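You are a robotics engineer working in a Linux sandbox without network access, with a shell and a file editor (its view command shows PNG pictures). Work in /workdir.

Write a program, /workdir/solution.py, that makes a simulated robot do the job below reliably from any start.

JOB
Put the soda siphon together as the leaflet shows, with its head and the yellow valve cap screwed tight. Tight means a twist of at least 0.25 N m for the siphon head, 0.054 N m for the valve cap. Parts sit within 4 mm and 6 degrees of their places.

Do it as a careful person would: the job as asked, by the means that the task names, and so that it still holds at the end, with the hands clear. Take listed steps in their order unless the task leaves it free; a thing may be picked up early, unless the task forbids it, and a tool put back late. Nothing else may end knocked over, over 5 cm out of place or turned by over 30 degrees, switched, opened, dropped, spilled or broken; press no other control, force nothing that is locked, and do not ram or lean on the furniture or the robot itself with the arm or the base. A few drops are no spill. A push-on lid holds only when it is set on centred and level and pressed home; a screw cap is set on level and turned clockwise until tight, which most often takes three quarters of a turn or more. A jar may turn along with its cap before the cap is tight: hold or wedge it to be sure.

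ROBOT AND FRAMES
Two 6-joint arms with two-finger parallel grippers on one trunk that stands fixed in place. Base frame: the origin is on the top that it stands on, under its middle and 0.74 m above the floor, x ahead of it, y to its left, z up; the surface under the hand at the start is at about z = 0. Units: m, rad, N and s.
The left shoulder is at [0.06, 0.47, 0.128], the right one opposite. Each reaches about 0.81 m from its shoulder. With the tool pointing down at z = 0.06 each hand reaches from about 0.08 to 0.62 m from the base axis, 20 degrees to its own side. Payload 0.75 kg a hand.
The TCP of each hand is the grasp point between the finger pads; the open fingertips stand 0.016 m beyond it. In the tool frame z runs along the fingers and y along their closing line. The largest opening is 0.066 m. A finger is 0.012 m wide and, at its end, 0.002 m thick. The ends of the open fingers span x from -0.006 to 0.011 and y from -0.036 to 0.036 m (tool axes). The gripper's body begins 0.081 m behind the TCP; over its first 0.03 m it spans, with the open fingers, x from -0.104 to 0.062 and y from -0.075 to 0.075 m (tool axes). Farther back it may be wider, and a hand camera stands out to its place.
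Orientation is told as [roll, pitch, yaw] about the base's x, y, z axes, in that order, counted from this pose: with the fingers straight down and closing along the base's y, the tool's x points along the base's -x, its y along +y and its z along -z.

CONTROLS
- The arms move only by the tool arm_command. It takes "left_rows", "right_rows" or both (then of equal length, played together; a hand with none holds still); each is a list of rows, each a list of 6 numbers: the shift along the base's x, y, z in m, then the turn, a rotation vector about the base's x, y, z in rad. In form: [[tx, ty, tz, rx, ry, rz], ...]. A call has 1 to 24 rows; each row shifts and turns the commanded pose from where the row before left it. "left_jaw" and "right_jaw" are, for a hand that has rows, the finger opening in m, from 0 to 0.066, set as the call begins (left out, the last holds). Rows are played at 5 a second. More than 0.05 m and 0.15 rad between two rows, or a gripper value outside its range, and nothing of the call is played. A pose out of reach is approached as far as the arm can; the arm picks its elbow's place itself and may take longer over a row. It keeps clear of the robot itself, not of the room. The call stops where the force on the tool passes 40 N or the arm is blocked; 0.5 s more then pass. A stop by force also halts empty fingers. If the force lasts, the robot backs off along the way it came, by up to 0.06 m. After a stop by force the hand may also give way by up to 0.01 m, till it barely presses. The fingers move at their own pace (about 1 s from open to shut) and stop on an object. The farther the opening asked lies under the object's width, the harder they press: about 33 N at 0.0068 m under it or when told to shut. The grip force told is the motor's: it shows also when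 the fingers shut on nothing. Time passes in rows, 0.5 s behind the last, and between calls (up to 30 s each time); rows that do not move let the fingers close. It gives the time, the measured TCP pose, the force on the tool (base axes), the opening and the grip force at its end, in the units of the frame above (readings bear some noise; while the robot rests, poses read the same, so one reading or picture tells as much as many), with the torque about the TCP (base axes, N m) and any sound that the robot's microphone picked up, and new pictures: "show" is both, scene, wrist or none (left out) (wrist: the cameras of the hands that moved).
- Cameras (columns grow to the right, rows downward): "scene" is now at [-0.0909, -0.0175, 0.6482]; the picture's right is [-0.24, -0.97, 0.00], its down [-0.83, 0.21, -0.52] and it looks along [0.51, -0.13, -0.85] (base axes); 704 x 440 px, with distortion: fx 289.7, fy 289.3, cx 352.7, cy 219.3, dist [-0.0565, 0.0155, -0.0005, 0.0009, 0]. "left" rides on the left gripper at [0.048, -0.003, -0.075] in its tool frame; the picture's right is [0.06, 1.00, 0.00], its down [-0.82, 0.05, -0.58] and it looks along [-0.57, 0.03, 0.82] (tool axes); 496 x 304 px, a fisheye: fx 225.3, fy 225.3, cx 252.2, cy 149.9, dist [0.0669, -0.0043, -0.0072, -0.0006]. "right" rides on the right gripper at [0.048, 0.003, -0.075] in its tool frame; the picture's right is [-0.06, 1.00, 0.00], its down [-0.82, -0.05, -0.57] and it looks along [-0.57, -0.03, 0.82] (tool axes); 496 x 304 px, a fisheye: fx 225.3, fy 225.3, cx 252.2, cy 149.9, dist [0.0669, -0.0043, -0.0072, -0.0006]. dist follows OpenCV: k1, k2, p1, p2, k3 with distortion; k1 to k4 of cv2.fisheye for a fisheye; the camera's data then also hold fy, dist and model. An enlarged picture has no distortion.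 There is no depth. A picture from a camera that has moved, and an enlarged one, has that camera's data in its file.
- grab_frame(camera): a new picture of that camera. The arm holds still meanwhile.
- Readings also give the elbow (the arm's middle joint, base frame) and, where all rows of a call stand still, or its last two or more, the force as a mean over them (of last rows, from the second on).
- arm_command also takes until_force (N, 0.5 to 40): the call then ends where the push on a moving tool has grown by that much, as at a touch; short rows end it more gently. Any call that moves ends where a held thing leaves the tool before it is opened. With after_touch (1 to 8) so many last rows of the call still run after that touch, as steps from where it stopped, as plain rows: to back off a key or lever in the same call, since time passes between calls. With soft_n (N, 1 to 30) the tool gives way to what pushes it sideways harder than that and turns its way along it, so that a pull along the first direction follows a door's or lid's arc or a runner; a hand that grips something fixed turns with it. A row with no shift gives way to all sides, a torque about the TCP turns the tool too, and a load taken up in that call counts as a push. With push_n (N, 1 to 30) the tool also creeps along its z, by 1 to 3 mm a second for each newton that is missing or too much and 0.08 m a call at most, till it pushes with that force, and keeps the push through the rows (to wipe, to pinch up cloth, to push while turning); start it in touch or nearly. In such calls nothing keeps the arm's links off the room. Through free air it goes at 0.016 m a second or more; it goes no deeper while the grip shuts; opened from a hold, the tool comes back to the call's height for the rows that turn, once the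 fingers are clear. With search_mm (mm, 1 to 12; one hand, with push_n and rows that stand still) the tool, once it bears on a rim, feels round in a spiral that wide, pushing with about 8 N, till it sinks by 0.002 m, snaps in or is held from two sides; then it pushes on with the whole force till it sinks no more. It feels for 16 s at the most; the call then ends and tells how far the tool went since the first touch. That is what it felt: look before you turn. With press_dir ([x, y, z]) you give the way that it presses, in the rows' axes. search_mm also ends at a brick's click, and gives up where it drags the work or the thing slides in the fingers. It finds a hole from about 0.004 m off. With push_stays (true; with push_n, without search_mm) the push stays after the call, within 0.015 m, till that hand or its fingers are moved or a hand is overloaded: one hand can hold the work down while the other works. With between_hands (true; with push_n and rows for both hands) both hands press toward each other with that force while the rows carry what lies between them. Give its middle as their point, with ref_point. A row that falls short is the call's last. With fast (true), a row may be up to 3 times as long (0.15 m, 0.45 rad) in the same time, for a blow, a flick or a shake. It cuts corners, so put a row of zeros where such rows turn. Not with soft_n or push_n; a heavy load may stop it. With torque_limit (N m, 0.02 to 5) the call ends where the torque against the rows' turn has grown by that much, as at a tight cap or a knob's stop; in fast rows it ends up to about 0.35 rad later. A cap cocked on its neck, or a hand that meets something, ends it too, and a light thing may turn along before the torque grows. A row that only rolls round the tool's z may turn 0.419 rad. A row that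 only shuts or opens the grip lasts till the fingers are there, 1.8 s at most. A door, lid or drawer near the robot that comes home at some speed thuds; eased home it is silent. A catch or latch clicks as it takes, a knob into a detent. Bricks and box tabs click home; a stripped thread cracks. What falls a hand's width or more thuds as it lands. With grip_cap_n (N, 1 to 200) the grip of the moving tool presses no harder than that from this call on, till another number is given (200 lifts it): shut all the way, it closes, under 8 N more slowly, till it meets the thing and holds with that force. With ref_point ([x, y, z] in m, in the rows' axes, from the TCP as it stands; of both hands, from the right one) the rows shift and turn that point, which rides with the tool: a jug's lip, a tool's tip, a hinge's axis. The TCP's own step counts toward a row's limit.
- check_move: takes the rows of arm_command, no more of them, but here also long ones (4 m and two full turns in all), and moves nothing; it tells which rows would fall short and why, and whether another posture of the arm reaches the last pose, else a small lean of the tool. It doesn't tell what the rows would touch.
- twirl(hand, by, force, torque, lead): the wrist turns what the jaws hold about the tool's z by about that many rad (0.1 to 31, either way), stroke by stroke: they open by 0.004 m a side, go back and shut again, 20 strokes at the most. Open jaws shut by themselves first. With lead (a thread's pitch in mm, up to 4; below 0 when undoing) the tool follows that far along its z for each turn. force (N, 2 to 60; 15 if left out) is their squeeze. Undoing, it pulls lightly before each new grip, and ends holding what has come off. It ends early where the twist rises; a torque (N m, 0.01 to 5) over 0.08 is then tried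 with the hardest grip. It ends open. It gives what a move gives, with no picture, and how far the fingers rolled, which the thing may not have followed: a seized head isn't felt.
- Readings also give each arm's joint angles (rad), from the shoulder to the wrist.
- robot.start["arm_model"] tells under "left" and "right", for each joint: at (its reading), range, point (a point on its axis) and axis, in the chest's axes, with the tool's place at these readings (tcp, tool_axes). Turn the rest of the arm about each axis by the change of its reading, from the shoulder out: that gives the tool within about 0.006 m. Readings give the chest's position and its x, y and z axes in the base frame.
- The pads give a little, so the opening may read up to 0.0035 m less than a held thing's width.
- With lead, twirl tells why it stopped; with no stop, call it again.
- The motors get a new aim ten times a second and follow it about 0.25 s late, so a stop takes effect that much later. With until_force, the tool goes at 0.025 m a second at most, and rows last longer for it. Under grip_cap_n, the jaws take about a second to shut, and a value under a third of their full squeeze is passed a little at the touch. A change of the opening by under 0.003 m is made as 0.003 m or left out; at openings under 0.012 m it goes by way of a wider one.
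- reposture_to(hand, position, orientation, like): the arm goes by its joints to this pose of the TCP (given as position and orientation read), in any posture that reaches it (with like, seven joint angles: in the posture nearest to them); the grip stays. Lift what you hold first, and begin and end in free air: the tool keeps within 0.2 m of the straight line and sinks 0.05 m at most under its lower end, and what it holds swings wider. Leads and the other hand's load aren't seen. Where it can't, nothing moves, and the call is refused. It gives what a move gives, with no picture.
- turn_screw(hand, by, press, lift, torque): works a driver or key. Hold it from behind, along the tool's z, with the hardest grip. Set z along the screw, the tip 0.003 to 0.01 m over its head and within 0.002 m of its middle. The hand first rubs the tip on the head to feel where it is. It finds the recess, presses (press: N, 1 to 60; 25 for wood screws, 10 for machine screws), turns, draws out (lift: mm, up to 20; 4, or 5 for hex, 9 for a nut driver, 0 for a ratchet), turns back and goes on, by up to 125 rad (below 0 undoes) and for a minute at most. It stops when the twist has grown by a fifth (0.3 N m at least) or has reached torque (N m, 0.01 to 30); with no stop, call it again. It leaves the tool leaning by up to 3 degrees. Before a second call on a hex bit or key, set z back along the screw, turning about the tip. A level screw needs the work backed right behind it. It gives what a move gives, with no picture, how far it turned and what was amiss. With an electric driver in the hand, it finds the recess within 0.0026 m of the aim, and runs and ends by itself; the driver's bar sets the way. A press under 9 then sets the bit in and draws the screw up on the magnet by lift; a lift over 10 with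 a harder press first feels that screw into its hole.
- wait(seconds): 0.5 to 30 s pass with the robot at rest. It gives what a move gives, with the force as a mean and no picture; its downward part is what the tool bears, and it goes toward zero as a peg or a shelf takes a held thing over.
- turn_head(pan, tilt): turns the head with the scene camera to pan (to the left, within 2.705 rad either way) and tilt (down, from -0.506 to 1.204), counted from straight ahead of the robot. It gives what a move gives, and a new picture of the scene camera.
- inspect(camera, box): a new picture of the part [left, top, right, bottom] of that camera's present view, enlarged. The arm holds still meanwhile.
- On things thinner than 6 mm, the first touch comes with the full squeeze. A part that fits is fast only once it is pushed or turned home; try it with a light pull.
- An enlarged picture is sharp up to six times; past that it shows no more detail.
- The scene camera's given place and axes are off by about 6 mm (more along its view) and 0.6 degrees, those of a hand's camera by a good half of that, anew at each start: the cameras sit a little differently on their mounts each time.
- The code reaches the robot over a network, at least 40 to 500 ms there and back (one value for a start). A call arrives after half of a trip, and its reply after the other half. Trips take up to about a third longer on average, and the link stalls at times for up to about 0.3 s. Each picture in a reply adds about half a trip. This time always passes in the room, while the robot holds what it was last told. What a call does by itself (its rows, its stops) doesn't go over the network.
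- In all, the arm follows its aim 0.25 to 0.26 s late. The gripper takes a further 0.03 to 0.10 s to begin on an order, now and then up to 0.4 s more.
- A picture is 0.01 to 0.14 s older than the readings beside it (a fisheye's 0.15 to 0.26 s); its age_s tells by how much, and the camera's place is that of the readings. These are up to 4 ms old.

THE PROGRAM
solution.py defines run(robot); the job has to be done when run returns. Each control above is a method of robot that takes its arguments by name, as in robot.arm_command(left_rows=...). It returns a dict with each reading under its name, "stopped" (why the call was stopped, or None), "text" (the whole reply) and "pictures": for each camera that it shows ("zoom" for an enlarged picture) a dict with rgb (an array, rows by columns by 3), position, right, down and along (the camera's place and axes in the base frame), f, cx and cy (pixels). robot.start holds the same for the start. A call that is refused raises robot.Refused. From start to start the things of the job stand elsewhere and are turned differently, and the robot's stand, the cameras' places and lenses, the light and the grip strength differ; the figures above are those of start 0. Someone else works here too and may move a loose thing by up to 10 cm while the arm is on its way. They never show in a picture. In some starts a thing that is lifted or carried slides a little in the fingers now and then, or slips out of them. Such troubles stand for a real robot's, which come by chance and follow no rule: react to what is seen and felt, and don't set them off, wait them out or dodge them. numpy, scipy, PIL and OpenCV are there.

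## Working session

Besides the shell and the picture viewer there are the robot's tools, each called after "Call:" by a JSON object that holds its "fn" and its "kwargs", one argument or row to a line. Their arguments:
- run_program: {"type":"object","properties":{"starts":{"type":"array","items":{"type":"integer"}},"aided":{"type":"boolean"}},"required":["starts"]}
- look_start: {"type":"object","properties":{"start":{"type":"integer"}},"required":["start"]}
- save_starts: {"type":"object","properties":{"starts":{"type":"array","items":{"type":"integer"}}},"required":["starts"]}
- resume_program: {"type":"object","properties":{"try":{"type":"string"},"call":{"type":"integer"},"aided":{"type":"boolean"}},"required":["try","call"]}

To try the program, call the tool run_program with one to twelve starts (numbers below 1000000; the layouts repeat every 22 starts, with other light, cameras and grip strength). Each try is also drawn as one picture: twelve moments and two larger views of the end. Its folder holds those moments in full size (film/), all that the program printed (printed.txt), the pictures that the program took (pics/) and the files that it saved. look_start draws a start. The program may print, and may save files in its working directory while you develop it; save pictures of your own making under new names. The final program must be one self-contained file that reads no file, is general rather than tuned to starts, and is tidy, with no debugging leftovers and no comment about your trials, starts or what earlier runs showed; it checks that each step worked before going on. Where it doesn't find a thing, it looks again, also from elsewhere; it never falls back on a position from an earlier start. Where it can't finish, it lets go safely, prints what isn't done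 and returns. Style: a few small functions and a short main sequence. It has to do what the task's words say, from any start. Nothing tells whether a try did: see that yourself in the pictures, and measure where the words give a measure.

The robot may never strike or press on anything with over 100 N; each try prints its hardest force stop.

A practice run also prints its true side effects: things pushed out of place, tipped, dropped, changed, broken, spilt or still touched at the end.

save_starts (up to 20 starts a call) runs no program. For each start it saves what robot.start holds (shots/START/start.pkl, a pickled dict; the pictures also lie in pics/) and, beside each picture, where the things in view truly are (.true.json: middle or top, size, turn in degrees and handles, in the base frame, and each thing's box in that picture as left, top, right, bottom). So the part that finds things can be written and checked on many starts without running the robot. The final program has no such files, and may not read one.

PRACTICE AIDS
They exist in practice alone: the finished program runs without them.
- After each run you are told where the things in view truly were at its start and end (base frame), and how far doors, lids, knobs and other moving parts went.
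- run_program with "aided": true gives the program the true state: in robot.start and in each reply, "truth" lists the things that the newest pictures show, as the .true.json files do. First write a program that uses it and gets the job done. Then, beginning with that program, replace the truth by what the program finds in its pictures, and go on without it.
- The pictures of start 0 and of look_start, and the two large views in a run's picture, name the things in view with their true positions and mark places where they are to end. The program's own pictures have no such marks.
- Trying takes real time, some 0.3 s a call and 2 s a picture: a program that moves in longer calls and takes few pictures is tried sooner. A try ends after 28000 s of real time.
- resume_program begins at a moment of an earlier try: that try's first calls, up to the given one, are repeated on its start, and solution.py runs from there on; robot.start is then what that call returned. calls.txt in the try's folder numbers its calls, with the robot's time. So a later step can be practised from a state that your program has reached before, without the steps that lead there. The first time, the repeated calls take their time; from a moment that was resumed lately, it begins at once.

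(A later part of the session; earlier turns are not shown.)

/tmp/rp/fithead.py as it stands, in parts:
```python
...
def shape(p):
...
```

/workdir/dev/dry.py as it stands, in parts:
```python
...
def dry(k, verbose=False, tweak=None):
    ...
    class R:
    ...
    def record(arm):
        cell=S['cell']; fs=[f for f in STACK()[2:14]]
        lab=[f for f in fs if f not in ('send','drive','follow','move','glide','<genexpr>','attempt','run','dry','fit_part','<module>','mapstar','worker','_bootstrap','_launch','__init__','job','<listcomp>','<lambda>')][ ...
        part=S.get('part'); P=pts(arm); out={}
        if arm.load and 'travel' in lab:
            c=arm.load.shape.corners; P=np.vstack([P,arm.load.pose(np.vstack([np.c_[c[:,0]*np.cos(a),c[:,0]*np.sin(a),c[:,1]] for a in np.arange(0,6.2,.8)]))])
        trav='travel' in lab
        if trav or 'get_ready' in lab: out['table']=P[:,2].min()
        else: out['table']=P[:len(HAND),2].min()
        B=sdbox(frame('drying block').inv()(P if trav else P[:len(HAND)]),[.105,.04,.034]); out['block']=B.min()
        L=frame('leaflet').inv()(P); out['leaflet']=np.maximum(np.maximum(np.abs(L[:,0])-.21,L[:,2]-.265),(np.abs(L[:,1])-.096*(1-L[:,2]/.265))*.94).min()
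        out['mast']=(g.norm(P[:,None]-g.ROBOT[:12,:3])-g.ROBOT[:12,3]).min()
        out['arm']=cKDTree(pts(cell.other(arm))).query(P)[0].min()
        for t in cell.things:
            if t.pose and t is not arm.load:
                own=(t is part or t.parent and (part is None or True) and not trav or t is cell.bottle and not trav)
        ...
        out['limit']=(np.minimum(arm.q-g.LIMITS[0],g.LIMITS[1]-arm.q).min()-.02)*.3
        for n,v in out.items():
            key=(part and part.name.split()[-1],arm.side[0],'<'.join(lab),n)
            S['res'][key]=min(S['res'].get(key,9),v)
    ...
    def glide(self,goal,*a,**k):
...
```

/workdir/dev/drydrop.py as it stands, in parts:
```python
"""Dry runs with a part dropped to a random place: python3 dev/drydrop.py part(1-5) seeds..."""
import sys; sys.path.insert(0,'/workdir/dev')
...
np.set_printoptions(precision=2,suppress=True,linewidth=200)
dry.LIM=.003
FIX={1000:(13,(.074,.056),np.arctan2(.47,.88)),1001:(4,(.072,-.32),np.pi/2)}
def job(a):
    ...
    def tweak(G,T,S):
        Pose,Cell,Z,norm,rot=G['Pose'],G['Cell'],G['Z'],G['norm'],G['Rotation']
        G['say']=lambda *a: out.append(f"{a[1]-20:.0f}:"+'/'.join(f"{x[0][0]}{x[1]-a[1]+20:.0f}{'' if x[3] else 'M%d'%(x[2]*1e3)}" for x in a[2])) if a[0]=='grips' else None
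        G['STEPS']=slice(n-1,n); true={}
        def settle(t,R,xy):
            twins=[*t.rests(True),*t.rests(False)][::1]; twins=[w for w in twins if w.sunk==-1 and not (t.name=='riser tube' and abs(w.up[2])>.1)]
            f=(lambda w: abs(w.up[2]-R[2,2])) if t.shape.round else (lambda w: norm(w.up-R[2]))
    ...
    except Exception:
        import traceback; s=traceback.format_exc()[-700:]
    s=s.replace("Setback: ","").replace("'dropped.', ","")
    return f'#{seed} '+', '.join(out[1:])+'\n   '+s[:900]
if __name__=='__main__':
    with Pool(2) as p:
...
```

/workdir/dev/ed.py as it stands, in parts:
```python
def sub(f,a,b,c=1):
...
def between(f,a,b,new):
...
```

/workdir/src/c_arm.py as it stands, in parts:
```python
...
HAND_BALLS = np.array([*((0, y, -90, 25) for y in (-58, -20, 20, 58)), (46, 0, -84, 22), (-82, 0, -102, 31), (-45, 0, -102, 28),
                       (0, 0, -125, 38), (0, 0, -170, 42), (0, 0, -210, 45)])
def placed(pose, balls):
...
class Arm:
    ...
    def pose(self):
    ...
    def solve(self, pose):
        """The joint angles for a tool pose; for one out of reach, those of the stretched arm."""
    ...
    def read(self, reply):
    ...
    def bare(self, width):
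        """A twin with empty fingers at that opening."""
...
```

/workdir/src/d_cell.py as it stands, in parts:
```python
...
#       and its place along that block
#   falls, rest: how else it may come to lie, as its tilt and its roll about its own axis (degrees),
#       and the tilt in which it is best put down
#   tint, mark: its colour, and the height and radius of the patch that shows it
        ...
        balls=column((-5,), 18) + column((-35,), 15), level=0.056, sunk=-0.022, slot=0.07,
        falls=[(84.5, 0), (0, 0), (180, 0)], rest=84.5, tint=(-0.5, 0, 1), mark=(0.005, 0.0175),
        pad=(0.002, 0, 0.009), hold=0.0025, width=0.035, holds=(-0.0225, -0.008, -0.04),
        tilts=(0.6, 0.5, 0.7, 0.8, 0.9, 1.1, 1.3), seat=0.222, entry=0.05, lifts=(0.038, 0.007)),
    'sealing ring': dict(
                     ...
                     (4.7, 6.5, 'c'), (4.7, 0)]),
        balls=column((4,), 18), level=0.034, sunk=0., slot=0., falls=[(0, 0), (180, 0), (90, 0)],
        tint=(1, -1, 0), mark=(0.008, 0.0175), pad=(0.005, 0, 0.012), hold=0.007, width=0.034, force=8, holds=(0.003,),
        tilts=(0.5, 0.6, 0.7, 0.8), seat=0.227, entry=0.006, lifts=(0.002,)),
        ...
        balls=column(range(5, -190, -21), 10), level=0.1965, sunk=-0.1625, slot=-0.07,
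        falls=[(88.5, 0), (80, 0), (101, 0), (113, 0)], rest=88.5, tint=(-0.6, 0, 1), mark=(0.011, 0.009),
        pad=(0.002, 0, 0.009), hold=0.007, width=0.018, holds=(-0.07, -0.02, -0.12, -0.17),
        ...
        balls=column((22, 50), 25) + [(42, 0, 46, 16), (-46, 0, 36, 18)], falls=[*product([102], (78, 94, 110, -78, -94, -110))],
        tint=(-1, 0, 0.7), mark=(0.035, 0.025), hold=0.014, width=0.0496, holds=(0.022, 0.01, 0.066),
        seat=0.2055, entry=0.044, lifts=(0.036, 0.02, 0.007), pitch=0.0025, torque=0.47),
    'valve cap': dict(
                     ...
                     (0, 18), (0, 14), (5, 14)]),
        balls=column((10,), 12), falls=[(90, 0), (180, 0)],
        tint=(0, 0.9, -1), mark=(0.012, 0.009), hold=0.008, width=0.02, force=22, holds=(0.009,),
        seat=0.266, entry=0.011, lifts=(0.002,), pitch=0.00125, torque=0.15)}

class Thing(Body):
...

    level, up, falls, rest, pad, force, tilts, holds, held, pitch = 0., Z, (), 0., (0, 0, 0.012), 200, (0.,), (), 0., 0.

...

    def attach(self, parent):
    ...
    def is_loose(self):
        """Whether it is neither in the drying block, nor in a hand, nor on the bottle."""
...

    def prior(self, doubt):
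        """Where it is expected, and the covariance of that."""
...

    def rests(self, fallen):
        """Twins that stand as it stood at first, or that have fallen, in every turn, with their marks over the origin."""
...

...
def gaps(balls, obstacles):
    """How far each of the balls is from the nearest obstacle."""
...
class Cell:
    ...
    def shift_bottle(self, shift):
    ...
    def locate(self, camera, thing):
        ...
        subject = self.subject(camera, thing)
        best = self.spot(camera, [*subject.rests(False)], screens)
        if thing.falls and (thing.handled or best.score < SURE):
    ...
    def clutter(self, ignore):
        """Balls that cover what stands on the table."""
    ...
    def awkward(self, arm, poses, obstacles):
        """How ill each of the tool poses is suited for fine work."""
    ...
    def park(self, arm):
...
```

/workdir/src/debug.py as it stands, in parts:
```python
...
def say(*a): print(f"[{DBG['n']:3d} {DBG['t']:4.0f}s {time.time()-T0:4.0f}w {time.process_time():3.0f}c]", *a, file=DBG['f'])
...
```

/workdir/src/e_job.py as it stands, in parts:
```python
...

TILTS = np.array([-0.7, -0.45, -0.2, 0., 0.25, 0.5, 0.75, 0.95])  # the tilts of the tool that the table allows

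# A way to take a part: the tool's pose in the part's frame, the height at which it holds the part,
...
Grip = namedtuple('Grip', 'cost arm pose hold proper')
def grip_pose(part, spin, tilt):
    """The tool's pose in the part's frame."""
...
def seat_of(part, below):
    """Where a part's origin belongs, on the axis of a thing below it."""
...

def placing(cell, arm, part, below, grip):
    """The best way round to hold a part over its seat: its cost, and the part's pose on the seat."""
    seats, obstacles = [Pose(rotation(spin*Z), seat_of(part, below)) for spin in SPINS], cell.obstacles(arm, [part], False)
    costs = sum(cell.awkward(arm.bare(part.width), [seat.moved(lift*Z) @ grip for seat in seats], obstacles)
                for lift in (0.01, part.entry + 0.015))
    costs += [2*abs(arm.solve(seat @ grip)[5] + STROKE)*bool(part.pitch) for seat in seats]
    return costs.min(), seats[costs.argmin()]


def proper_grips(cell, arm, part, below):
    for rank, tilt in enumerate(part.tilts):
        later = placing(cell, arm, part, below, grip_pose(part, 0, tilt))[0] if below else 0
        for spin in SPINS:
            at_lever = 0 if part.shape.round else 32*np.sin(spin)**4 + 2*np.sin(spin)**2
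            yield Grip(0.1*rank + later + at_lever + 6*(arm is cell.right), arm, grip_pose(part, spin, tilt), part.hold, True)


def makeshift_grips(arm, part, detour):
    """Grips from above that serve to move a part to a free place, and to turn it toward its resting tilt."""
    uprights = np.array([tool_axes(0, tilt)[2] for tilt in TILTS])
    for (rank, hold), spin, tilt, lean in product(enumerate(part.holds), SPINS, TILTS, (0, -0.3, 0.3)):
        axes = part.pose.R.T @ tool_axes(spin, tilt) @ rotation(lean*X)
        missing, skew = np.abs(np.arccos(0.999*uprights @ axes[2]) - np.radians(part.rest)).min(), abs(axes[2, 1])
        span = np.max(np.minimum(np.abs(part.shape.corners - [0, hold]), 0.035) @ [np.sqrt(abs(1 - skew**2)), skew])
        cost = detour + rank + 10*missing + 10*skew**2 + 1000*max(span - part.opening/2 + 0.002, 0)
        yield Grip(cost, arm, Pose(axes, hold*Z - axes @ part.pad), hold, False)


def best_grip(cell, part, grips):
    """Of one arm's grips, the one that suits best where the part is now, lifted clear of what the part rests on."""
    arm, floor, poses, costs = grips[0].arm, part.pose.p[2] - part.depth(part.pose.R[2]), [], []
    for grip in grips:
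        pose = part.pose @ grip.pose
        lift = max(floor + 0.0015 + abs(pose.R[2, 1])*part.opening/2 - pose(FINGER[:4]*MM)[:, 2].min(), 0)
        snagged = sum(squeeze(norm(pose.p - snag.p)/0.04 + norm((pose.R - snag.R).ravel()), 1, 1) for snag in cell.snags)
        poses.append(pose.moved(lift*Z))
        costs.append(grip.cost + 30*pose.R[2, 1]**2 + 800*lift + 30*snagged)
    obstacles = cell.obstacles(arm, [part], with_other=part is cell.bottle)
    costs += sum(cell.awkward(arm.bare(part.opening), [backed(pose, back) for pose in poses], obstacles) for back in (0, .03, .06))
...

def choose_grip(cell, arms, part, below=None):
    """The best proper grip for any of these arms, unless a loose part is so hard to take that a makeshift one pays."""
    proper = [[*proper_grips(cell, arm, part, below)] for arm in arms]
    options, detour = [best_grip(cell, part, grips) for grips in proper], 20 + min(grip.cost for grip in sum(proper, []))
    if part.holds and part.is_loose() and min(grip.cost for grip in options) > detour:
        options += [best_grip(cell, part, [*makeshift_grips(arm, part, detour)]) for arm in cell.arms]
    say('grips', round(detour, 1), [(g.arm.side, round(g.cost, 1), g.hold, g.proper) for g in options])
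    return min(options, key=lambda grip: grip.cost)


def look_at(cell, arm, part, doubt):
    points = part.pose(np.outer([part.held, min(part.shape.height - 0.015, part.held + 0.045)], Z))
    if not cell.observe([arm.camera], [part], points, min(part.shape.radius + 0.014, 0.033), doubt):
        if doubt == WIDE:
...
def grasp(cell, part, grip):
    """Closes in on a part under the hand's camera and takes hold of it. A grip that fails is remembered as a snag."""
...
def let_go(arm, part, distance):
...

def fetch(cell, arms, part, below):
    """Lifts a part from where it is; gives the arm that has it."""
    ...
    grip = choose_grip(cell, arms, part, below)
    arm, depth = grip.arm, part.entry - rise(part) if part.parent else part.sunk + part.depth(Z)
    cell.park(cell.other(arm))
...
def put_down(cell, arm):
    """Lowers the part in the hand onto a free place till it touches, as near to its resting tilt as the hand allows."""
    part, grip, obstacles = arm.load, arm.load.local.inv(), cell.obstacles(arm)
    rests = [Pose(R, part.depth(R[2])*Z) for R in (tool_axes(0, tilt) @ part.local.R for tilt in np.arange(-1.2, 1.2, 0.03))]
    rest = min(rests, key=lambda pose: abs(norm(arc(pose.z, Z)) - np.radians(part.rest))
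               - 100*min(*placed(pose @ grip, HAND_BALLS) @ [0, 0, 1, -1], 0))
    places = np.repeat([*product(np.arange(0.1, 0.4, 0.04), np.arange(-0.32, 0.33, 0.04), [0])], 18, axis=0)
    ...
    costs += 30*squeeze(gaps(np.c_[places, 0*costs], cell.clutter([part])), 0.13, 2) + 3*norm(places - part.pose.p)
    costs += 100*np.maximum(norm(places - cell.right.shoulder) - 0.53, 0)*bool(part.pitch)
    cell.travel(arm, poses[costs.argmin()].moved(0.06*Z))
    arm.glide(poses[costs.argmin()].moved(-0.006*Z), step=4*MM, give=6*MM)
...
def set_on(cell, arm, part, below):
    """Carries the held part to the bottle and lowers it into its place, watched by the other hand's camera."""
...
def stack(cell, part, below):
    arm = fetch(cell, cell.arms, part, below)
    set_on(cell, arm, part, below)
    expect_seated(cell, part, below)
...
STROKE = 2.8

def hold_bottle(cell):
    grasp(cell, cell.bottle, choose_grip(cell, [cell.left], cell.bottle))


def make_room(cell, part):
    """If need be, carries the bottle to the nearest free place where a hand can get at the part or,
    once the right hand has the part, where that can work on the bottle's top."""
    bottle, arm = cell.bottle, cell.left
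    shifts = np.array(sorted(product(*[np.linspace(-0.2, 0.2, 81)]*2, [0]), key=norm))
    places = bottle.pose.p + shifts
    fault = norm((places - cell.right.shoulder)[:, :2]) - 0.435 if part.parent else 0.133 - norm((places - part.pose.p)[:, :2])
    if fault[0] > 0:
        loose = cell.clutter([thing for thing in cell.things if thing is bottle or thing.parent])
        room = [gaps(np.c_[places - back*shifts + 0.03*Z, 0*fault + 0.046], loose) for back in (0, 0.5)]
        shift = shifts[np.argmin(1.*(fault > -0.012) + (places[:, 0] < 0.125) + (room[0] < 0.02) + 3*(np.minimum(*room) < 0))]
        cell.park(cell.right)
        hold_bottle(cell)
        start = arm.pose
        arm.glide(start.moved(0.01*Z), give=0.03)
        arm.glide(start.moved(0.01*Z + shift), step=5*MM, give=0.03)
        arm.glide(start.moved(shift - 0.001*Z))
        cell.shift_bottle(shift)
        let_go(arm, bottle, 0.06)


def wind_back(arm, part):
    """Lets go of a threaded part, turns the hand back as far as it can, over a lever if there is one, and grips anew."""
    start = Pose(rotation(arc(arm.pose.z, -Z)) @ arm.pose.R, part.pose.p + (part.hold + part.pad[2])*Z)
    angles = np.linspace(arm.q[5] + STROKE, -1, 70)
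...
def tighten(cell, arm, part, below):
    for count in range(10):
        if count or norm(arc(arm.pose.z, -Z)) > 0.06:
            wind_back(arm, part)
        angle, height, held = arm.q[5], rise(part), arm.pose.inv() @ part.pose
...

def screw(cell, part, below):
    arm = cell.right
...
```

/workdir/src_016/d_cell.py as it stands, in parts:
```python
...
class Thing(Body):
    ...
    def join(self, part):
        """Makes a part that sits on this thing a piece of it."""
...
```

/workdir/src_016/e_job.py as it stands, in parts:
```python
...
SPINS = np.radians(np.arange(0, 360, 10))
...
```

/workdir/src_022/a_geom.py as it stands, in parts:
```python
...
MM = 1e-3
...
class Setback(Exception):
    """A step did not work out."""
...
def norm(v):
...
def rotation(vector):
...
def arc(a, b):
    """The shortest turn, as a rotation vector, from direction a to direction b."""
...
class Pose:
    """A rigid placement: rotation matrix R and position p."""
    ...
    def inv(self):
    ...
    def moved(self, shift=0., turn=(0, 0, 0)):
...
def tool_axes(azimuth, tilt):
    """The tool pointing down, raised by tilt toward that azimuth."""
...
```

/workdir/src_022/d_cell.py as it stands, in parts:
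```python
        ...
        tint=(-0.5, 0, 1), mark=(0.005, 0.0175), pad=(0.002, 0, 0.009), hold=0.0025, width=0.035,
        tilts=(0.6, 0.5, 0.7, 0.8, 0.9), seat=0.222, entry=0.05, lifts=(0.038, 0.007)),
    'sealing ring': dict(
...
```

```bash
cd /workdir; awk '/checkpoint siphon head/{f=1} f' runs/022_start26/log.txt | cut -c1-260 | head -70
```

```text
[370  467s  496w  79c] ==== checkpoint siphon head call 370
[372  481s  505w  80c] right move by [ -35. -371.   46.] to [ 220. -450.  330.] err [ 1.3  1.2 -2.1] [-0.3 -0.2 -0. ] q [ 0.12 -0.53  1.72  0.01  2.05  0.13] w 0.0659
[373  483s  506w  80c] left jaws 0.063 {} -> 0.0634 0.0
[375  495s  513w  82c] left move by [ 63.  -4. -88.] to [204.  -3. 199.] err [-0.8  0.9  9.7] [ 0.4 -1.2 -0.2] q [-0.85  0.61  1.41 -1.49  1.78 -1.08] w 0.0634
[377  496s  515w  82c]   see l.bot 80/155 d11.3  | [ -0.1  -0.1 111. ] tilt [ 0.1 -0. ] true [  0.   0. 111.] 0 y-110.0 off[-0.3  0.   0.2 -1.4 -1.2  1.9]
[385  503s  518w  82c] left glide by [-40.5 -23.1 -23.4] err [0.4 0.1 0.6] [ 0.1 -0.4  0.4] left 44 35 26 18 8 1 1 1 side 0.6 1.4 1.9 1.4 1.0 0.1 0.4 0.4 F [2.3, -1.1, -0.5] w 0.0634
[387  504s  520w  83c]   see l.bot 75/213 d0.8  | [  0.   0. 111.] tilt [-0.  0.] true [  0.   0. 111.] 0 y-110.0 off[-0.3 -0.1  0.1 -1.1 -1.3  1.9]
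[395  512s  524w  83c] left glide by [-21.8 -12.6  -6.7] err [ 0.3 -0.  -1.1] [ 0.2  0.3 -0.3] left 22 18 14 10 6 2 0 -0 side 0.9 0.3 0.4 0.2 0.6 1.3 1.2 1.2 F [2.1, -1.5, -1.6] w 0.0634
[397  513s  526w  84c]   see l.bot 73/234 d0.3  | [ -0.  -0. 111.] tilt [ 0. -0.] true [  0.   0. 111.] 0 y-110.0 off[-0.3 -0.1  0.1 -1.2 -1.3  1.9]
[397  513s  526w  84c] left glide by [-0.1  0.1  0.9] err [ 0.1 -0.1 -0.9] [ 0.1  0.3 -0.4] left  side  F [2.1, -2.2, -2.4] w 0.0634
[398  517s  530w  84c] left jaws 0.0 {'grip_cap_n': 200} -> 0.0367 33.0
[405  523s  545w  84c] left glide by [ 0.  0. 10.] err [ 0.2 -0.4 -0.3] [-0.3 -0.1  0.4] left 10 10 8 6 1 0 0 side 0.7 0.7 0.3 1.2 0.9 0.2 0.5 F [3.4, -5.0, -7.5] w 0.0367
[413  530s  561w  84c] left glide by [ 9.8 35.4  0.3] err [ 0.1  0.3 -0.4] [ 0.1 -0.1 -0.2] left 31 24 18 12 5 1 0 -0 side 0.9 1.1 0.4 0.5 0.5 0.9 0.3 0.4 F [-2.0, 2.3, -9.1] w 0.0367
[421  537s  578w  84c] left glide by [ -0.1  -0.3 -10.6] err [-0.4 -0.1  1.2] [-0.2 -0.1 -0.6] left 10 7 4 1 1 1 1 1 side 0.2 0.6 0.7 0.6 0.6 0.5 0.4 0.4 F [-0.8, 1.0, -5.4] w 0.0367
[422  539s  580w  84c] left jaws 0.05499999999999999 {} -> 0.0547 0.1
[423  542s  581w  84c] left move by [52. 29. 11.] to [210.  27. 199.] err [-1.6 -0.5 -1.4] [-0.1 -0.  -0.2] q [-0.82  0.58  1.52 -1.44  1.81 -1.06] w 0.0547
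[425  554s  589w  86c] left move by [ 62. 423.  72.] to [270. 450. 270.] err [ 2.2 -0.7 -4.2] [-0.2  1.2  0.4] q [-0.08 -0.39  1.84  0.01  1.84 -0.13] w 0.0547
[426  555s  590w  86c] right jaws 0.066 {} -> 0.0659 0.1
[428  566s  597w  88c] right move by [ -94.  303. -224.] to [ 125. -146.  104.] err [-0.1 -1.6  1.2] [-0.  -0.1  0.1] q [ 1.37 -0.03  2.02 -0.    1.15  1.15] w 0.0659
[430  567s  599w  89c]   see r.hea 56/324 d1.8  | [ -26.1 -140.9   35.5] tilt [-0.  0.] true [ -27. -142.   36.] 0 y-84.0 off[ 0.3 -0.1  0.3 -0.4 -1.2 -0. ]
[437  574s  603w  89c] right glide by [  0.2   2.8 -51.1] err [ 0.1 -0.2  0.4] [-0.3  0.  -0.2] left 43 35 26 16 7 1 0 side 0.0 0.3 0.5 0.2 1.4 0.2 0.2 F [-0.6, -0.8, -2.5] w 0.0659
[439  576s  605w  90c]   see r.hea 56/401 d0.3  | [ -25.8 -141.4   35.5] tilt [0. 0.] true [ -27. -142.   36.] 0 y-84.0 off[ 0.4 -0.1  0.3 -0.5 -1.2 -0. ]
[448  585s  610w  90c] right glide by [ -0.    0.1 -30.2] err [ 0.  -0.8 -0.1] [-0.2  0.1  0.2] left 27 23 18 15 12 8 5 0 -0 side 0.6 0.7 1.1 0.6 0.3 0.5 1.2 0.6 0.8 F [-0.7, -4.0, -2.2] w 0.0659
[450  586s  612w  92c]   see r.hea 58/360 d0.3  | [ -25.7 -141.6   35.5] tilt [0. 0.] true [ -27. -142.   36.] 0 y-84.0 off[ 0.4 -0.1  0.3 -0.5 -1.1 -0. ]
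[452  589s  614w  92c] right glide by [ 0.1  0.6 -0.2] err [0.8 0.3 0.7] [-0.1 -0.2 -0.6] left -0 -0 side 0.8 1.1 F [-0.5, -1.4, -1.0] w 0.0659
[453  592s  616w  92c] right jaws 0.0 {'grip_cap_n': 200} -> 0.0479 32.6
[458  596s  619w  92c] right glide by [ 0.  0. 15.] err [-0.   0.9  0.2] [0.4 0.2 0.1] left 10 5 1 0 -0 side 0.3 1.1 0.8 0.4 0.9 F [-0.8, 1.4, -2.1] w 0.0479
[460  597s  622w  93c]   see r.hea 53/323 d0.6  | [ -25.6 -140.1   50.8] tilt [0.3 0.2] true [ -27. -141.   51.] 0 y-84.0 off[ 0.4 -0.1  0.3 -0.6 -1.1 -0.1]
[461  606s  632w  95c]    !! arm_command stopped in row 20 (right hand): the held thing left the tool; the commanded pose is now the measured one ['heard: thud', 'stopped in row 20 (right hand): the held thing left the tool; the commanded pose is now the measu
[461  606s  632w  95c] right move by [  93. -306.  288.] to [ 220. -450.  330.] err [ -41.8  213.5 -146.6] [-0.2  2.3 19.9] q [ 1.03 -0.24  1.98  0.1   1.52  0.68] w 0.0
[461  606s  632w  95c] SETBACK the right arm was stopped (stopped in row 20 (right hand): the held thing left the tool; the commanded pose is now the measured one)
[463  607s  634w  96c]   see r.hea 3/177 d0.5  | [  26.9 -232.3  192. ] tilt [-2.5  7.8] true [-117. -306.   23.] 102 y-101.0 off[ 0.4 -0.1  0.3 -0.6 -1.1 -0.1]
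[465  610s  636w  97c]   see r.hea 0/115 d10.3  | [  26.8 -232.3  191.9] tilt [-2.5  7.8] true [-117. -306.   23.] 102 y-101.0 off[ 0.4 -0.1  0.3 -0.6 -1.1 -0.1]
[465  610s  636w  97c] SETBACK the siphon head is not where it was seen
[468  622s  644w  98c] right move by [  42. -213.  147.] to [ 220. -450.  330.] err [ 0.1  1.4 -1.3] [0.3 0.3 0.1] q [ 0.11 -0.52  1.71  0.03  2.07  0.12] w 0.0
[470  623s  645w  99c]   see s.bot 94/139 d1.2  | [  0.1   0.1 111. ] tilt [-0.  0.] true [  0.   0. 111.] 0 y-110.0
[471  624s  646w  99c] left jaws 0.066 {} -> 0.0657 0.2
[473  636s  653w 101c] left move by [ -12. -398.   13.] to [256.  57. 280.] err [-1.2  0.9  4.1] [ 0.6 -1.1  0. ] q [-0.72  0.55  1.46 -1.73  1.99 -1.21] w 0.0657
[475  637s  654w 101c]   see l.bot 92/113 d12.2  | [  0.  -0. 111.] tilt [0. 0.] true [  0.   0. 111.] 0 y-110.0 off[-0.1  0.1 -0.5 -0.7 -0.9  1.5]
[478  639s  659w 104c]   see l.bot 87/104 d0.3, s.bot 87/59 d1.0, l.hea 3/254 d5.4, s.hea 1/387 d4.3, l.hea 3/254 d5.4, s.hea 1/387 d4.3  | [ -0.   -0.1 241. ] tilt [ 0.1 -0. ] true [-117. -306.   23.] 102 y-101.0 off[-0.1  0.1 -0.5 -0.8 -1.1  1.5]
[480  654s  668w 105c] left move by [ 13. 397. -16.] to [270. 450. 270.] err [ 1.7 -1.8 -4.2] [-0.1  1.2  0.1] q [-0.09 -0.4   1.86 -0.    1.83 -0.12] w 0.0657
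[493  654s  702w 127c]   locate s.hea 14/444 d0.4, s.hea 9/416 d3.3, s.hea 14/430 d7.5, s.hea 14/380 d1.9, s.hea 11/428 d3.3, s.hea 11/365 d2.4, s.hea 10/421 d1.4, s.hea 9/372 d1.4, s.hea 6/476 d3.2, s.hea 66/441 d4.7, s.hea 65/434 d1.8, s.hea 35/415 d2.3, s.h
[495  680s  707w 127c]   see s.cap 19/13 d7.5  | [-136.4 -303.1    9. ] tilt [ 0. -0.] true [-129. -356.    9.] 0 y-36.0
[497  680s  709w 128c]   locate s.cap 88/74 d1.3 (array([  22., -359.,    9.]), -90) (array([  21., -358.,    9.]), -36.0)
[498  684s  710w 128c] right jaws 0.066 {} -> 0.0659 0.1
[501  698s  718w 129c] right move by [-206.  156. -231.] to [  10. -292.  100.] err [ 1.2 -1.6  1.6] [0.5 0.2 0. ] q [ 2.1  -0.03  2.22 -0.24  1.61 -0.28] w 0.0659
[503  699s  720w 130c]   see r.hea 70/267 d6.1  | [-117.8 -308.1   22.8] tilt [-66.  -78.5] true [-117. -306.   23.] 102 y-101.0 off[ 0.1  1.2 -0.6 -0.2 -0.4  0.2]
[511  707s  724w 130c] right glide by [ 23.3 -17.7 -37.3] err [-0.7 -0.1  0.1] [ 0.1 -0.2  0.2] left 39 30 21 12 2 1 0 0 side 0.7 0.8 0.4 0.6 0.6 1.3 0.3 0.6 F [0.0, 2.8, -2.1] w 0.0659
[513  708s  726w 132c]   see r.hea 68/327 d0.7  | [-118.2 -307.3   22.7] tilt [-65.8 -78.7] true [-117. -306.   23.] 102 y-101.0 off[ 0.1  1.1 -0.6 -0.1 -0.5  0.3]
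[520  716s  730w 132c]    !! arm_command None ["right hand out of reach, approached as far as the arm can: row 1 (row 1: the arm would meet the robot's body; short by 0.004 m and 0.0 rad)"]
[521  716s  731w 132c]    !! arm_command None ["right hand out of reach, approached as far as the arm can: row 1 (row 1: the arm would meet the robot's body; short by 0.003 m and 0.0 rad)"]
[522  717s  732w 132c]    !! arm_command None ["right hand out of reach, approached as far as the arm can: row 1 (row 1: the arm would meet the robot's body; short by 0.004 m and 0.0 rad)"]
[523  718s  732w 132c] right glide by [ 12.5 -10.3 -24.4] err [-3.7  1.1  8.2] [-0.7 -0.2  0.1] left 25 21 17 15 11 7 6 6 6 9 side 1.1 0.4 0.5 0.6 0.3 0.6 0.7 0.5 0.3 2.1 F [0.3, -0.7, -4.8] w 0.0659
[525  719s  735w 133c]   see r.hea 66/337 d0.5  | [-117.1 -308.4   22.8] tilt [-65.9 -78.5] true [-117. -307.   22.] 101 y-102.0 off[ 0.1  1.2 -0.5 -0.2 -0.1  0.3]
[531  726s  739w 133c] right glide by [ 4.3 -1.7 -9.1] err [0.2 0.7 1.2] [0.6 0.3 0.3] left 9 5 1 1 1 1 side 1.6 0.7 0.1 0.7 0.5 0.9 F [-2.3, 3.2, -3.7] w 0.0659
[532  728s  740w 133c] right jaws 0.0 {'grip_cap_n': 200} -> 0.048 33.4
[538  734s  745w 133c] right glide by [ 0.  0. 15.] err [-0.1  0.2  1. ] [-0.1  0.5 -0.5] left 9 3 1 -1 -1 -1 side 0.7 0.6 1.1 1.2 0.5 0.2 F [-0.3, 1.1, -1.6] w 0.048
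[540  735s  747w 134c]   see r.hea 61/246 d0.6  | [-116.8 -311.2   38.6] tilt [-64.2 -78.7] true [-117. -306.   39.] 100 y-100.0 off[ 0.1  1.3 -0.4  0.2  0.5  0.6]
[541  742s  754w 136c]    !! arm_command stopped in row 10 (right hand): the held thing left the tool; the commanded pose is now the measured one ['stopped in row 10 (right hand): the held thing left the tool; the commanded pose is now the measured one']
[541  742s  754w 136c] right move by [116.  29.  30.] to [ 162. -293.   84.] err [-122.7   11.1    6. ] [-93.7  74.6 122.6] q [ 2.   -0.11  2.3  -0.31  1.47 -0.22] w 0.0
[541  742s  754w 136c] SETBACK the right arm was stopped (stopped in row 10 (right hand): the held thing left the tool; the commanded pose is now the measured one)
[543  743s  756w 137c]   see   | [-122.3 -267.7   75.8] tilt [-66.1 -68.6] true [ -79. -319.   23.] 102 y-136.0 off[ 0.1  1.3 -0.4  0.2  0.5  0.6]
[545  745s  759w 138c]   see r.hea 1/76 d15.9  | [-122.2 -267.8   75.8] tilt [-66.1 -68.6] true [ -79. -319.   23.] 102 y-136.0 off[ 0.1  1.3 -0.4  0.2  0.5  0.6]
[545  745s  759w 138c] SETBACK the siphon head is not where it was seen
[548  761s  768w 140c] right move by [ 180. -168.  240.] to [ 220. -450.  330.] err [-0.4  0.  -2.4] [-0.1  0.8  0.1] q [ 0.11 -0.54  1.73  0.01  2.04  0.1 ] w 0.0
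[550  762s  769w 140c]   see s.bot 93/137 d0.5  | [  0.   0. 111.] tilt [-0.  0.] true [  0.   0. 111.] 0 y-110.0
[551  764s  770w 140c] left jaws 0.066 {} -> 0.0657 0.1
[553  776s  777w 142c] left move by [  -9. -395.   14.] to [256.  57. 280.] err [-2.1  1.6  4.8] [ 0.4 -0.8 -0.1] q [-0.72  0.55  1.47 -1.73  1.99 -1.21] w 0.0657
[555  777s  778w 142c]   see l.bot 88/109 d12.1  | [  0.  -0. 111.] tilt [0. 0.] true [  0.   0. 111.] 0 y-110.0 off[-0.1  0.2 -0.5 -0.7 -0.9  1.5]
[558  778s  783w 145c]   see l.bot 89/98 d0.0, s.bot 100/69 d0.9, l.hea 1/285 d5.3, s.hea 10/400 d1.8, l.hea 1/285 d5.3, s.hea 10/400 d1.8  | [ -0.1  -0.1 241. ] tilt [ 0. -0.] true [ -79. -319.   23.] 102 y-136.0 off[-0.1  0.1 -0.5 -0.7 -1.   1.4]
```

```bash
cd /workdir; cat > /tmp/e2.py <<'EOF'
exec(open('dev/ed.py').read())
between(J,'def placing','def best_grip','''def placing(cell, arm, part, below, grip):
    """The best way round to hold a part over its seat: its cost, and the part's pose on the seat."""
    seats, obstacles = [Pose(rotation(spin*Z), seat_of(part, below)) for spin in SPINS], cell.obstacles(arm, [part], False)
    costs = sum(cell.awkward(arm.bare(part.width), [seat.moved(lift*Z) @ grip for seat in seats], obstacles)
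                for lift in (0.01, part.entry + 0.015))
    costs += [2*abs(arm.solve(seat @ grip)[5] + STROKE)*can_turn(arm, part, grip) for seat in seats]
    return costs.min(), seats[costs.argmin()]


def can_turn(arm, part, grip):
    """Whether an arm can screw a part on with that grip."""
    return part.pitch > 0 and arm.side == 'right' and grip.z[2] < -0.985


def proper_grips(cell, arm, part, below):
    """Grips with which a part can go on to its seat; with nothing named below it, grips to work it where it is."""
    usual = part.tilts[:1 if part.pitch and not below else None]
    for rank, tilt in enumerate(usual + SIDEWAYS*bool(part.up[2] < 0.9)):
        grip, cost = grip_pose(part, 0, tilt), 0.1*rank + 4*(tilt not in usual)
        if below and not can_turn(arm, part, grip):
            cost += placing(cell, arm, part, below, grip)[0] + (20 if part.pitch else 6*(arm is cell.right))
        for spin in SPINS:
            at_lever = 0 if part.shape.round or abs(tilt) > 1 else 32*np.sin(spin)**4 + 2*np.sin(spin)**2
            yield Grip(cost + at_lever, arm, grip_pose(part, spin, tilt), part.hold, True)


def makeshift_grips(arm, part, detour):
    """Grips from above that serve to move a part to a free place, and to turn it to one of its resting tilts."""
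    uprights = np.array([tool_axes(0, tilt)[2] for tilt in TILTS])
    for (rank, hold), spin, tilt, lean in product(enumerate(part.holds), SPINS, TILTS, (0, -0.3, 0.3)):
        axes = part.pose.R.T @ tool_axes(spin, tilt) @ rotation(lean*X)
        missing, skew = part.unrest(uprights @ axes[2]).min(), abs(axes[2, 1])
        span = np.max(np.minimum(np.abs(part.shape.corners - [0, hold]), 0.035) @ [np.sqrt(abs(1 - skew**2)), skew])
        cost = detour + rank + 20*missing + 10*skew**2 + 1000*max(span - part.opening/2 + 0.002, 0)
        yield Grip(cost, arm, Pose(axes, hold*Z - axes @ part.pad), hold, False)


''')
between(J,'def choose_grip','def look_at','''def choose_grip(cell, arms, part, below=None):
    """The best proper grip for any of these arms, unless a loose part is so hard to take that a makeshift one pays."""
    proper = [[*proper_grips(cell, arm, part, below)] for arm in arms]
    options = [best_grip(cell, part, grips) for grips in proper]
    least = min(grip.cost for grips in proper for grip in grips) + 25*bool(part.pitch and part.up[2] < 0.9)
    if part.holds and part.is_loose() and min(grip.cost for grip in options) > least + 25:
        options += [best_grip(cell, part, [*makeshift_grips(arm, part, least + 25)]) for arm in arms]
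    say('grips', round(least, 1), [(g.arm.side, round(g.cost - least, 1), g.hold, g.proper, round(np.arccos(-0.999*g.pose.z[2])*np.sign(-g.pose.R[2, 0]), 1)) for g in options])
    best = min(options, key=lambda grip: grip.cost)
    return best._replace(cost=best.cost - least)


''')
sub(J,"TILTS = np.array([-0.7, -0.45, -0.2, 0., 0.25, 0.5, 0.75, 0.95])  # the tilts of the tool that the table allows\n",
"TILTS = -0.7, -0.45, -0.2, 0., 0.25, 0.5, 0.75, 0.95  # the tilts of the tool that the table allows\nSIDEWAYS = 1.05, 1.3, 1.55, -1.05, -1.3, -1.55, -1.8  # tilts of the tool against the axis of a part that lies\n")
between(J,'def fetch','    arm, depth','''def fetch(cell, part, below):
    """Lifts a part from where it is; gives the arm that has it."""
    if part.parent in cell.arms:
        return part.parent
    grip = choose_grip(cell, cell.arms, part, below)
    if part.is_loose() and (part.pitch or grip.cost > 10) and make_room(cell, part):
        grip = choose_grip(cell, cell.arms, part, below)
    if grip.cost > 150:
        raise Setback(f'no hand can get at the {part.name}')
''')
sub(J,'''key=lambda pose: abs(norm(arc(pose.z, Z)) - np.radians(part.rest))
               - 100*min(*placed(pose @ grip, HAND_BALLS) @ [0, 0, 1, -1], 0))''','''key=lambda pose: part.unrest(pose.z[2]) - 100*min(*placed(pose @ grip, HAND_BALLS) @ [0, 0, 1, -1], 0))''')
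sub(J,"    costs += 100*np.maximum(norm(places - cell.right.shoulder) - 0.53, 0)*bool(part.pitch)\n","")
sub(J,"as near to its resting tilt as the hand allows","as near to a resting tilt as the hand allows")
sub(J,"arm = fetch(cell, cell.arms, part, below)\n    set_on","arm = fetch(cell, part, below)\n    set_on")
between(J,'def make_room','def wind_back','''def make_room(cell, part):
    """If need be, carries the bottle to a free place close by where a hand can get at a loose part or else where
    the right hand can work on the bottle's top; gives whether it did."""
    bottle, arm = cell.bottle, cell.left
    shifts = np.array(sorted(product(*[np.linspace(-0.15, 0.15, 61)]*2, [0]), key=norm))
    places, loose = bottle.pose.p + shifts, cell.clutter([thing for thing in cell.things if thing is bottle or thing.parent])
    fault = norm((places - cell.right.shoulder)[:, :2]) - 0.435 if part.parent else 0.133 - norm((places - part.pose.p)[:, :2])
    room = [gaps(np.c_[places - back*shifts + 0.03*Z, 0*fault + 0.046], loose) for back in (0, 0.5)]
    costs = 30*np.maximum(fault + 0.012, 0) + 6*norm(shifts) + (places[:, 0] < 0.125) + (room[0] < 0.02) + 3*(np.minimum(*room) < 0)
    shift = shifts[costs.argmin()]
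    if fault[0] < 0 or not shift.any():
        return False
    cell.park(cell.right)
    hold_bottle(cell)
    start = arm.pose
    arm.glide(start.moved(0.01*Z), give=0.03)
    arm.glide(start.moved(0.01*Z + shift), step=5*MM, give=0.03)
    arm.glide(start.moved(shift - 0.001*Z))
    cell.shift_bottle(shift)
    let_go(arm, bottle, 0.06)
    return True


''')
sub(J,"        if count or norm(arc(arm.pose.z, -Z)) > 0.06:\n","        if count or norm(arc(arm.pose.z, -Z)) > 0.06:\n")
between(J,'def screw','    hold_bottle(cell)\n    checkpoint','''def start_thread(cell, part, below):
    """Sets a threaded part on its thread; gives whether the hand still holds it and can turn it."""
    arm = fetch(cell, part, below)
    ready = can_turn(arm, part, part.local.inv())
    if ready:
        make_room(cell, part)
    set_on(cell, arm, part, below)
    arm.load, part.up = None, Z
    part.attach(cell.bottle)
    if not ready:
        let_go(arm, part, 0.05)
    return ready


def screw(cell, part, below):
    arm = cell.right
    if part.parent is cell.bottle or not start_thread(cell, part, below):
        make_room(cell, part)
        cell.park(cell.left)
        grasp(cell, part, choose_grip(cell, [arm], part))
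''')
sub(D,"rest=84.5, tint","rests=(84.5, 0), tint")
sub(D,"rest=88.5, tint","rests=(88.5,), tint")
sub(D,"tilts=(0.6, 0.5, 0.7, 0.8, 0.9, 1.1, 1.3)","tilts=(0.6, 0.5, 0.7, 0.8, 0.9)")
sub(D,"falls=[(0, 0), (180, 0), (90, 0)],\n","falls=[(0, 0), (180, 0), (90, 0)], rests=(0, 90),\n")
sub(D,"        tint=(-1, 0, 0.7), mark=(0.035, 0.025), hold=0.014, width=0.0496, holds=(0.022, 0.01, 0.066),\n        seat",
"        rests=(0, 102), tint=(-1, 0, 0.7), mark=(0.035, 0.025), hold=0.014, width=0.0496, holds=(0.022, 0.01, 0.066),\n        tilts=(0., 0.6, 0.9), seat")
sub(D,"falls=[(90, 0), (180, 0)],\n","falls=[(90, 0), (180, 0)], rests=(0, 90),\n")
sub(D,"holds=(0.009,),\n        seat","holds=(0.009,),\n        tilts=(0., 0.6, 0.9), seat")
sub(D,"#   falls, rest: how else it may come to lie, as its tilt and its roll about its own axis (degrees),\n#       and the tilt in which it is best put down","#   falls, rests: how else it may come to lie, as its tilt and its roll about its own axis (degrees),\n#       and the tilts in which it may be put down")
sub(D,"level, up, falls, rest, pad, force, tilts, holds, held, pitch = 0., Z, (), 0., (0, 0, 0.012), 200, (0.,), (), 0., 0.","level, up, falls, pad, force, holds, held, pitch = 0., Z, (), (0, 0, 0.012), 200, (), 0., 0.")
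sub(D,"    def prior(self, doubt):",'''    def unrest(self, cosines):
        """How far each of the tilts with these cosines is from the nearest one in which it may be put down."""
        return np.abs(np.subtract.outer(np.arccos(0.999*cosines), np.radians(self.rests))).min(-1)

    def prior(self, doubt):''')
sub(D,"def rests(self, fallen):","def twins(self, fallen):")
sub(D,"subject.rests(","subject.twins(",0)
sub('dev/drydrop.py',"t.rests(","t.twins(",0)
sub('dev/drydrop.py','''f"{a[1]-20:.0f}:"+'/'.join(f"{x[0][0]}{x[1]-a[1]+20:.0f}{'' if x[3] else 'M%d'%(x[2]*1e3)}" for x in a[2])''','''f"{a[1]:.0f}:"+'/'.join(f"{x[0][0]}{x[1]:.0f}{'@%.1f'%x[4] if x[3] else 'M%d'%(x[2]*1e3)}" for x in a[2])''')
sub('dev/drydrop.py','''.replace("'dropped.', ","")''','''.replace("'dropped.', ","").replace(' has to be taken anew.','').replace("'the ","'")''')
sub('dev/drydrop.py',"dry.LIM=.003","dry.LIM=-.001")
sub('dev/drydrop.py',"', '.join(out[1:])+'\\n   '+s[:900]","', '.join([o for o in out[1:] if not o.startswith('0:l')][:12])+'\\n   '+s[:600]")
sub('dev/dry.py',"        for n,v in out.items():\n","        if 'make_room' in lab[:1]: out={n:v for n,v in out.items() if n in ('mast','arm','leaflet','limit')}\n        for n,v in out.items():\n")
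EOF
python3 /tmp/e2.py; sed -n '/^def screw/,/^# ---/p' src/e_job.py;  export OMP_NUM_THREADS=1 OPENBLAS_NUM_THREADS=1; timeout 560 python3 dev/drydrop.py 45 1001 0 1 2 3 4 5 6 7 8
```

```text
def screw(cell, part, below):
    arm = cell.right
    if part.parent is cell.bottle or not start_thread(cell, part, below):
        make_room(cell, part)
        cell.park(cell.left)
        grasp(cell, part, choose_grip(cell, [arm], part))
    hold_bottle(cell)
    checkpoint(cell, 'held')
    tighten(cell, arm, part, below)
    let_go(arm, part, 0.02 if part.shape.round else 0.055)
    let_go(cell.left, cell.bottle, 0.07)


# ---------------------------------------------------------------- finding things, and getting over setbacks
#1001 DROP 102,78 at [ 0.07 -0.36] spin 90 gap -10, 25:l303@0.9/r6@1.1, 0:r3@-0.0
   4: t242 cpu 36 route 23 bottle moved [ 10. -20.] ['dropped.']
#0 DROP 102,78 at [ 0.16 -0.24] spin 219 gap 14, 25:l78@-1.8/r6@1.3, 0:r3@-0.0
   15: t194 cpu 27 route 17 bottle moved [ 0. -0.] ['dropped.']
#1 DROP 102,78 at [ 0.17 -0.18] spin 216 gap 42, 25:l44@1.6/r6@1.1, 25:l33@1.6/r6@1.1, 0:r3@-0.0
   2: t231 cpu 37 route 24 bottle moved [  0. -10.] ['dropped.']
#2 DROP 102,110 at [0.09 0.16] spin 101 gap 28, 25:l6@-1.6/r232@-1.8, 0:r3@-0.0
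   19: t187 cpu 28 route 18 bottle moved [-0.  0.] ['dropped.']
#3 DROP 102,78 at [-0.06 -0.18] spin 78 gap 29, 25:l15@-1.3/r6@-1.6, 0:r3@-0.0
   11: t175 cpu 28 route 18 bottle moved [ 0. -0.] ['dropped.']
#4 DROP 102,-94 at [-0.01 -0.3 ] spin 242 gap 10, 25:l712@-1.8/r6@1.6, 0:r3@-0.0
   19: t201 cpu 30 route 19 bottle moved [ 0. -0.] ['dropped.']
#5 DROP 102,78 at [ 0.46 -0.03] spin 173 gap 100, 25:l8@1.6/r11@1.1, 0:r3@0.0
   21: t217 cpu 31 route 21 bottle moved [ -5. -55.] ['dropped.']
#6 DROP 102,-94 at [0.2  0.12] spin 38 gap 54, 25:l6@1.1/r23@1.6, 0:r3@-0.0
   11: t172 cpu 26 route 18 bottle moved [ 0. -0.] ['dropped.']
#7 DROP 102,-94 at [ 0.36 -0.05] spin 249 gap 3, 25:l52@-1.8/r72@-1.8/l26M22/r44M10, PUT [0.38 0.04 0.02] tilt 103 off 1, 25:l6@1.6/r7@1.6, 0:r3@0.0
   16: t215 cpu 36 route 23 bottle moved [0. 0.] ['siphon head']
#8 DROP 102,94 at [ 0.35 -0.17] spin 348 gap 51, 25:l80@1.6/r208@0.6/l62M66/r97M66, PUT [ 0.38 -0.    0.02] tilt 102 off 21, 25:l7@1.6/r92@-1.8, 0:r3@-0.0
   3: t232 cpu 36 route 23 bottle moved [-0. -0.] ['siphon head']
      head l grasp<fetch<start_thread leaflet -18
      head l grasp<fetch<start_thread limit -6
      head l jaws<clamp<clamp leaflet -18
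      head l jaws<clamp<clamp limit -6
      head l fetch<start_thread<screw leaflet -16
      head l fetch<start_thread<screw limit -2
      head l travel<travel<put_down leaflet -28
#1001 DROP 90,0 at [ 0.07 -0.33] spin 90 gap 34, 25:l158@0.6/r10@0.9, 0:r22@0.0
   4: t197 cpu 31 route 20 bottle moved [  0. -20.] ['dropped.']
#0 DROP 180,0 at [0.25 0.04] spin 185 gap 76, 25:l159@-1.8/r590@-1.8/l31M9/r36M9, PUT [0.34 0.04 0.  ] tilt 90 off 0, 25:l11@-1.3/r11@-1.3, 0:r5@-0.0
   14: t209 cpu 34 route 22 bottle moved [ 0. -0.] ['valve cap']
#1 DROP 90,0 at [0.28 0.12] spin 68 gap 86, 25:l10@0.9/r70@-1.8, 0:r26@0.0
   13: t201 cpu 30 route 21 bottle moved [-40. -60.] ['dropped.']
#2 DROP 180,0 at [ 0.09 -0.1 ] spin 156 gap 16, 25:l359@-1.8/r158@-1.8/l89M9/r31M9, 25:l359@-1.8/r158@-1.8/l39M9/r31M9, PUT [ 0.1  -0.16  0.  ] tilt 90 off 0, 25:l20@-1.8/r10@-1.3, 0:r24@0.0
   12: t273 cpu 43 route 27 bottle moved [ 15. -15.] ['valve cap']
#3 DROP 90,0 at [0.36 0.07] spin 24 gap 57, 25:l10@-1.1/r19@-1.8, 0:r56@0.0
   18: t182 cpu 24 route 16 bottle moved [0. 0.] ['dropped.']
#4 DROP 90,0 at [ 0.2  -0.41] spin 327 gap 7, 25:l1143@-1.8/r26@-1.6/l887M9/r35M9, 0:r13@-0.0
   19: t185 cpu 23 route 14 bottle moved [ 0. -0.] ['dropped.']
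#5 DROP 180,0 at [ 0.28 -0.33] spin 339 gap 1, 25:l1094@-1.8/r337@-1.8/l1115M9/r174M9, 25:l1094@-1.8/r337@-1.8/l1115M9/r174M9, 25:l1094@-1.8/r337@-1.8/l1115M9/r174M9, 25:l1094@-1.8/r337@-1.8/l1115M9/r174M9, 25:l1094@-1.8/r337@-1.8/l1115M9/r174M9, 25:l1094@-1.8/r337@-1.8/l1115M9/r174M9, 25:l1094@-1.8/r337@-1.8/l1115M9/r174M9, 25:l1094@-1.8/r337@-1.8/l1115M9/r174M9, 25:l1094@-1.8/r337@-1.8/l1115M9/r174M9, 25:l1094@-1.8/r337@-1.8/l1115M9/r174M9, 25:l1094@-1.8/r337@-1.8/l1115M9/r174M9
   12: t37 cpu 13 route 5 bottle moved [0. 0.] ['no hand can get at the valve cap.', 'no hand can get at the valve cap.', 'no hand can get at the valve cap.', 'no hand can get at the valve cap.', 'no hand can get at the valve cap.', 'no hand can get at the valve cap.', 'no hand can get at the valve cap.', 'no hand can get at the valve cap.', 'no hand can get at the valve cap.', 'no hand can get at the valve cap.', 'no hand can get at the valve cap.', 'Not fitted: valve cap']
#6 DROP 90,0 at [ 0.15 -0.19] spin 72 gap 60, 25:l110@-1.3/r14@-1.6, 0:r62@-0.0
   2: t177 cpu 22 route 15 bottle moved [ 0. -0.] ['dropped.']
#7 DROP 90,0 at [ 0.38 -0.24] spin 29 gap 83, 25:l203@1.1/r143@0.9/l326M9/r146M9, 25:l203@1.1/r161@0.9/l326M9/r146M9, PUT [ 0.1  -0.24  0.  ] tilt 86 off 4, 25:l54@-1.6/r10@0.9, 0:r63@0.0
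   6: t251 cpu 32 route 19 bottle moved [-0. -0.] ['right arm finds no clear way.', 'valve cap']
      cap r travel<travel<grasp leaflet -36
      cap r travel<travel<grasp limit -37
      cap r grasp<fetch<start_thread leaflet -84
      cap r grasp<fetch<start_thread limit -25
      cap r jaws<clamp<clamp leaflet -83
      cap r fetch<start_thread<screw leaflet -84
      cap r travel<travel<put_down leaflet -85
      cap r put_down<put_down<fetch table -3
      cap r jaws<let_go<let_go table -3
      cap r let_go<let_go<put_down table -2
#8 DROP 90,0 at [0.09 0.04] spin 241 gap 13, 25:l16@-1.6/r24@-1.6, 0:r5@0.0
   9: t171 cpu 21 route 14 bottle moved [ 0. -0.] ['dropped.']
```

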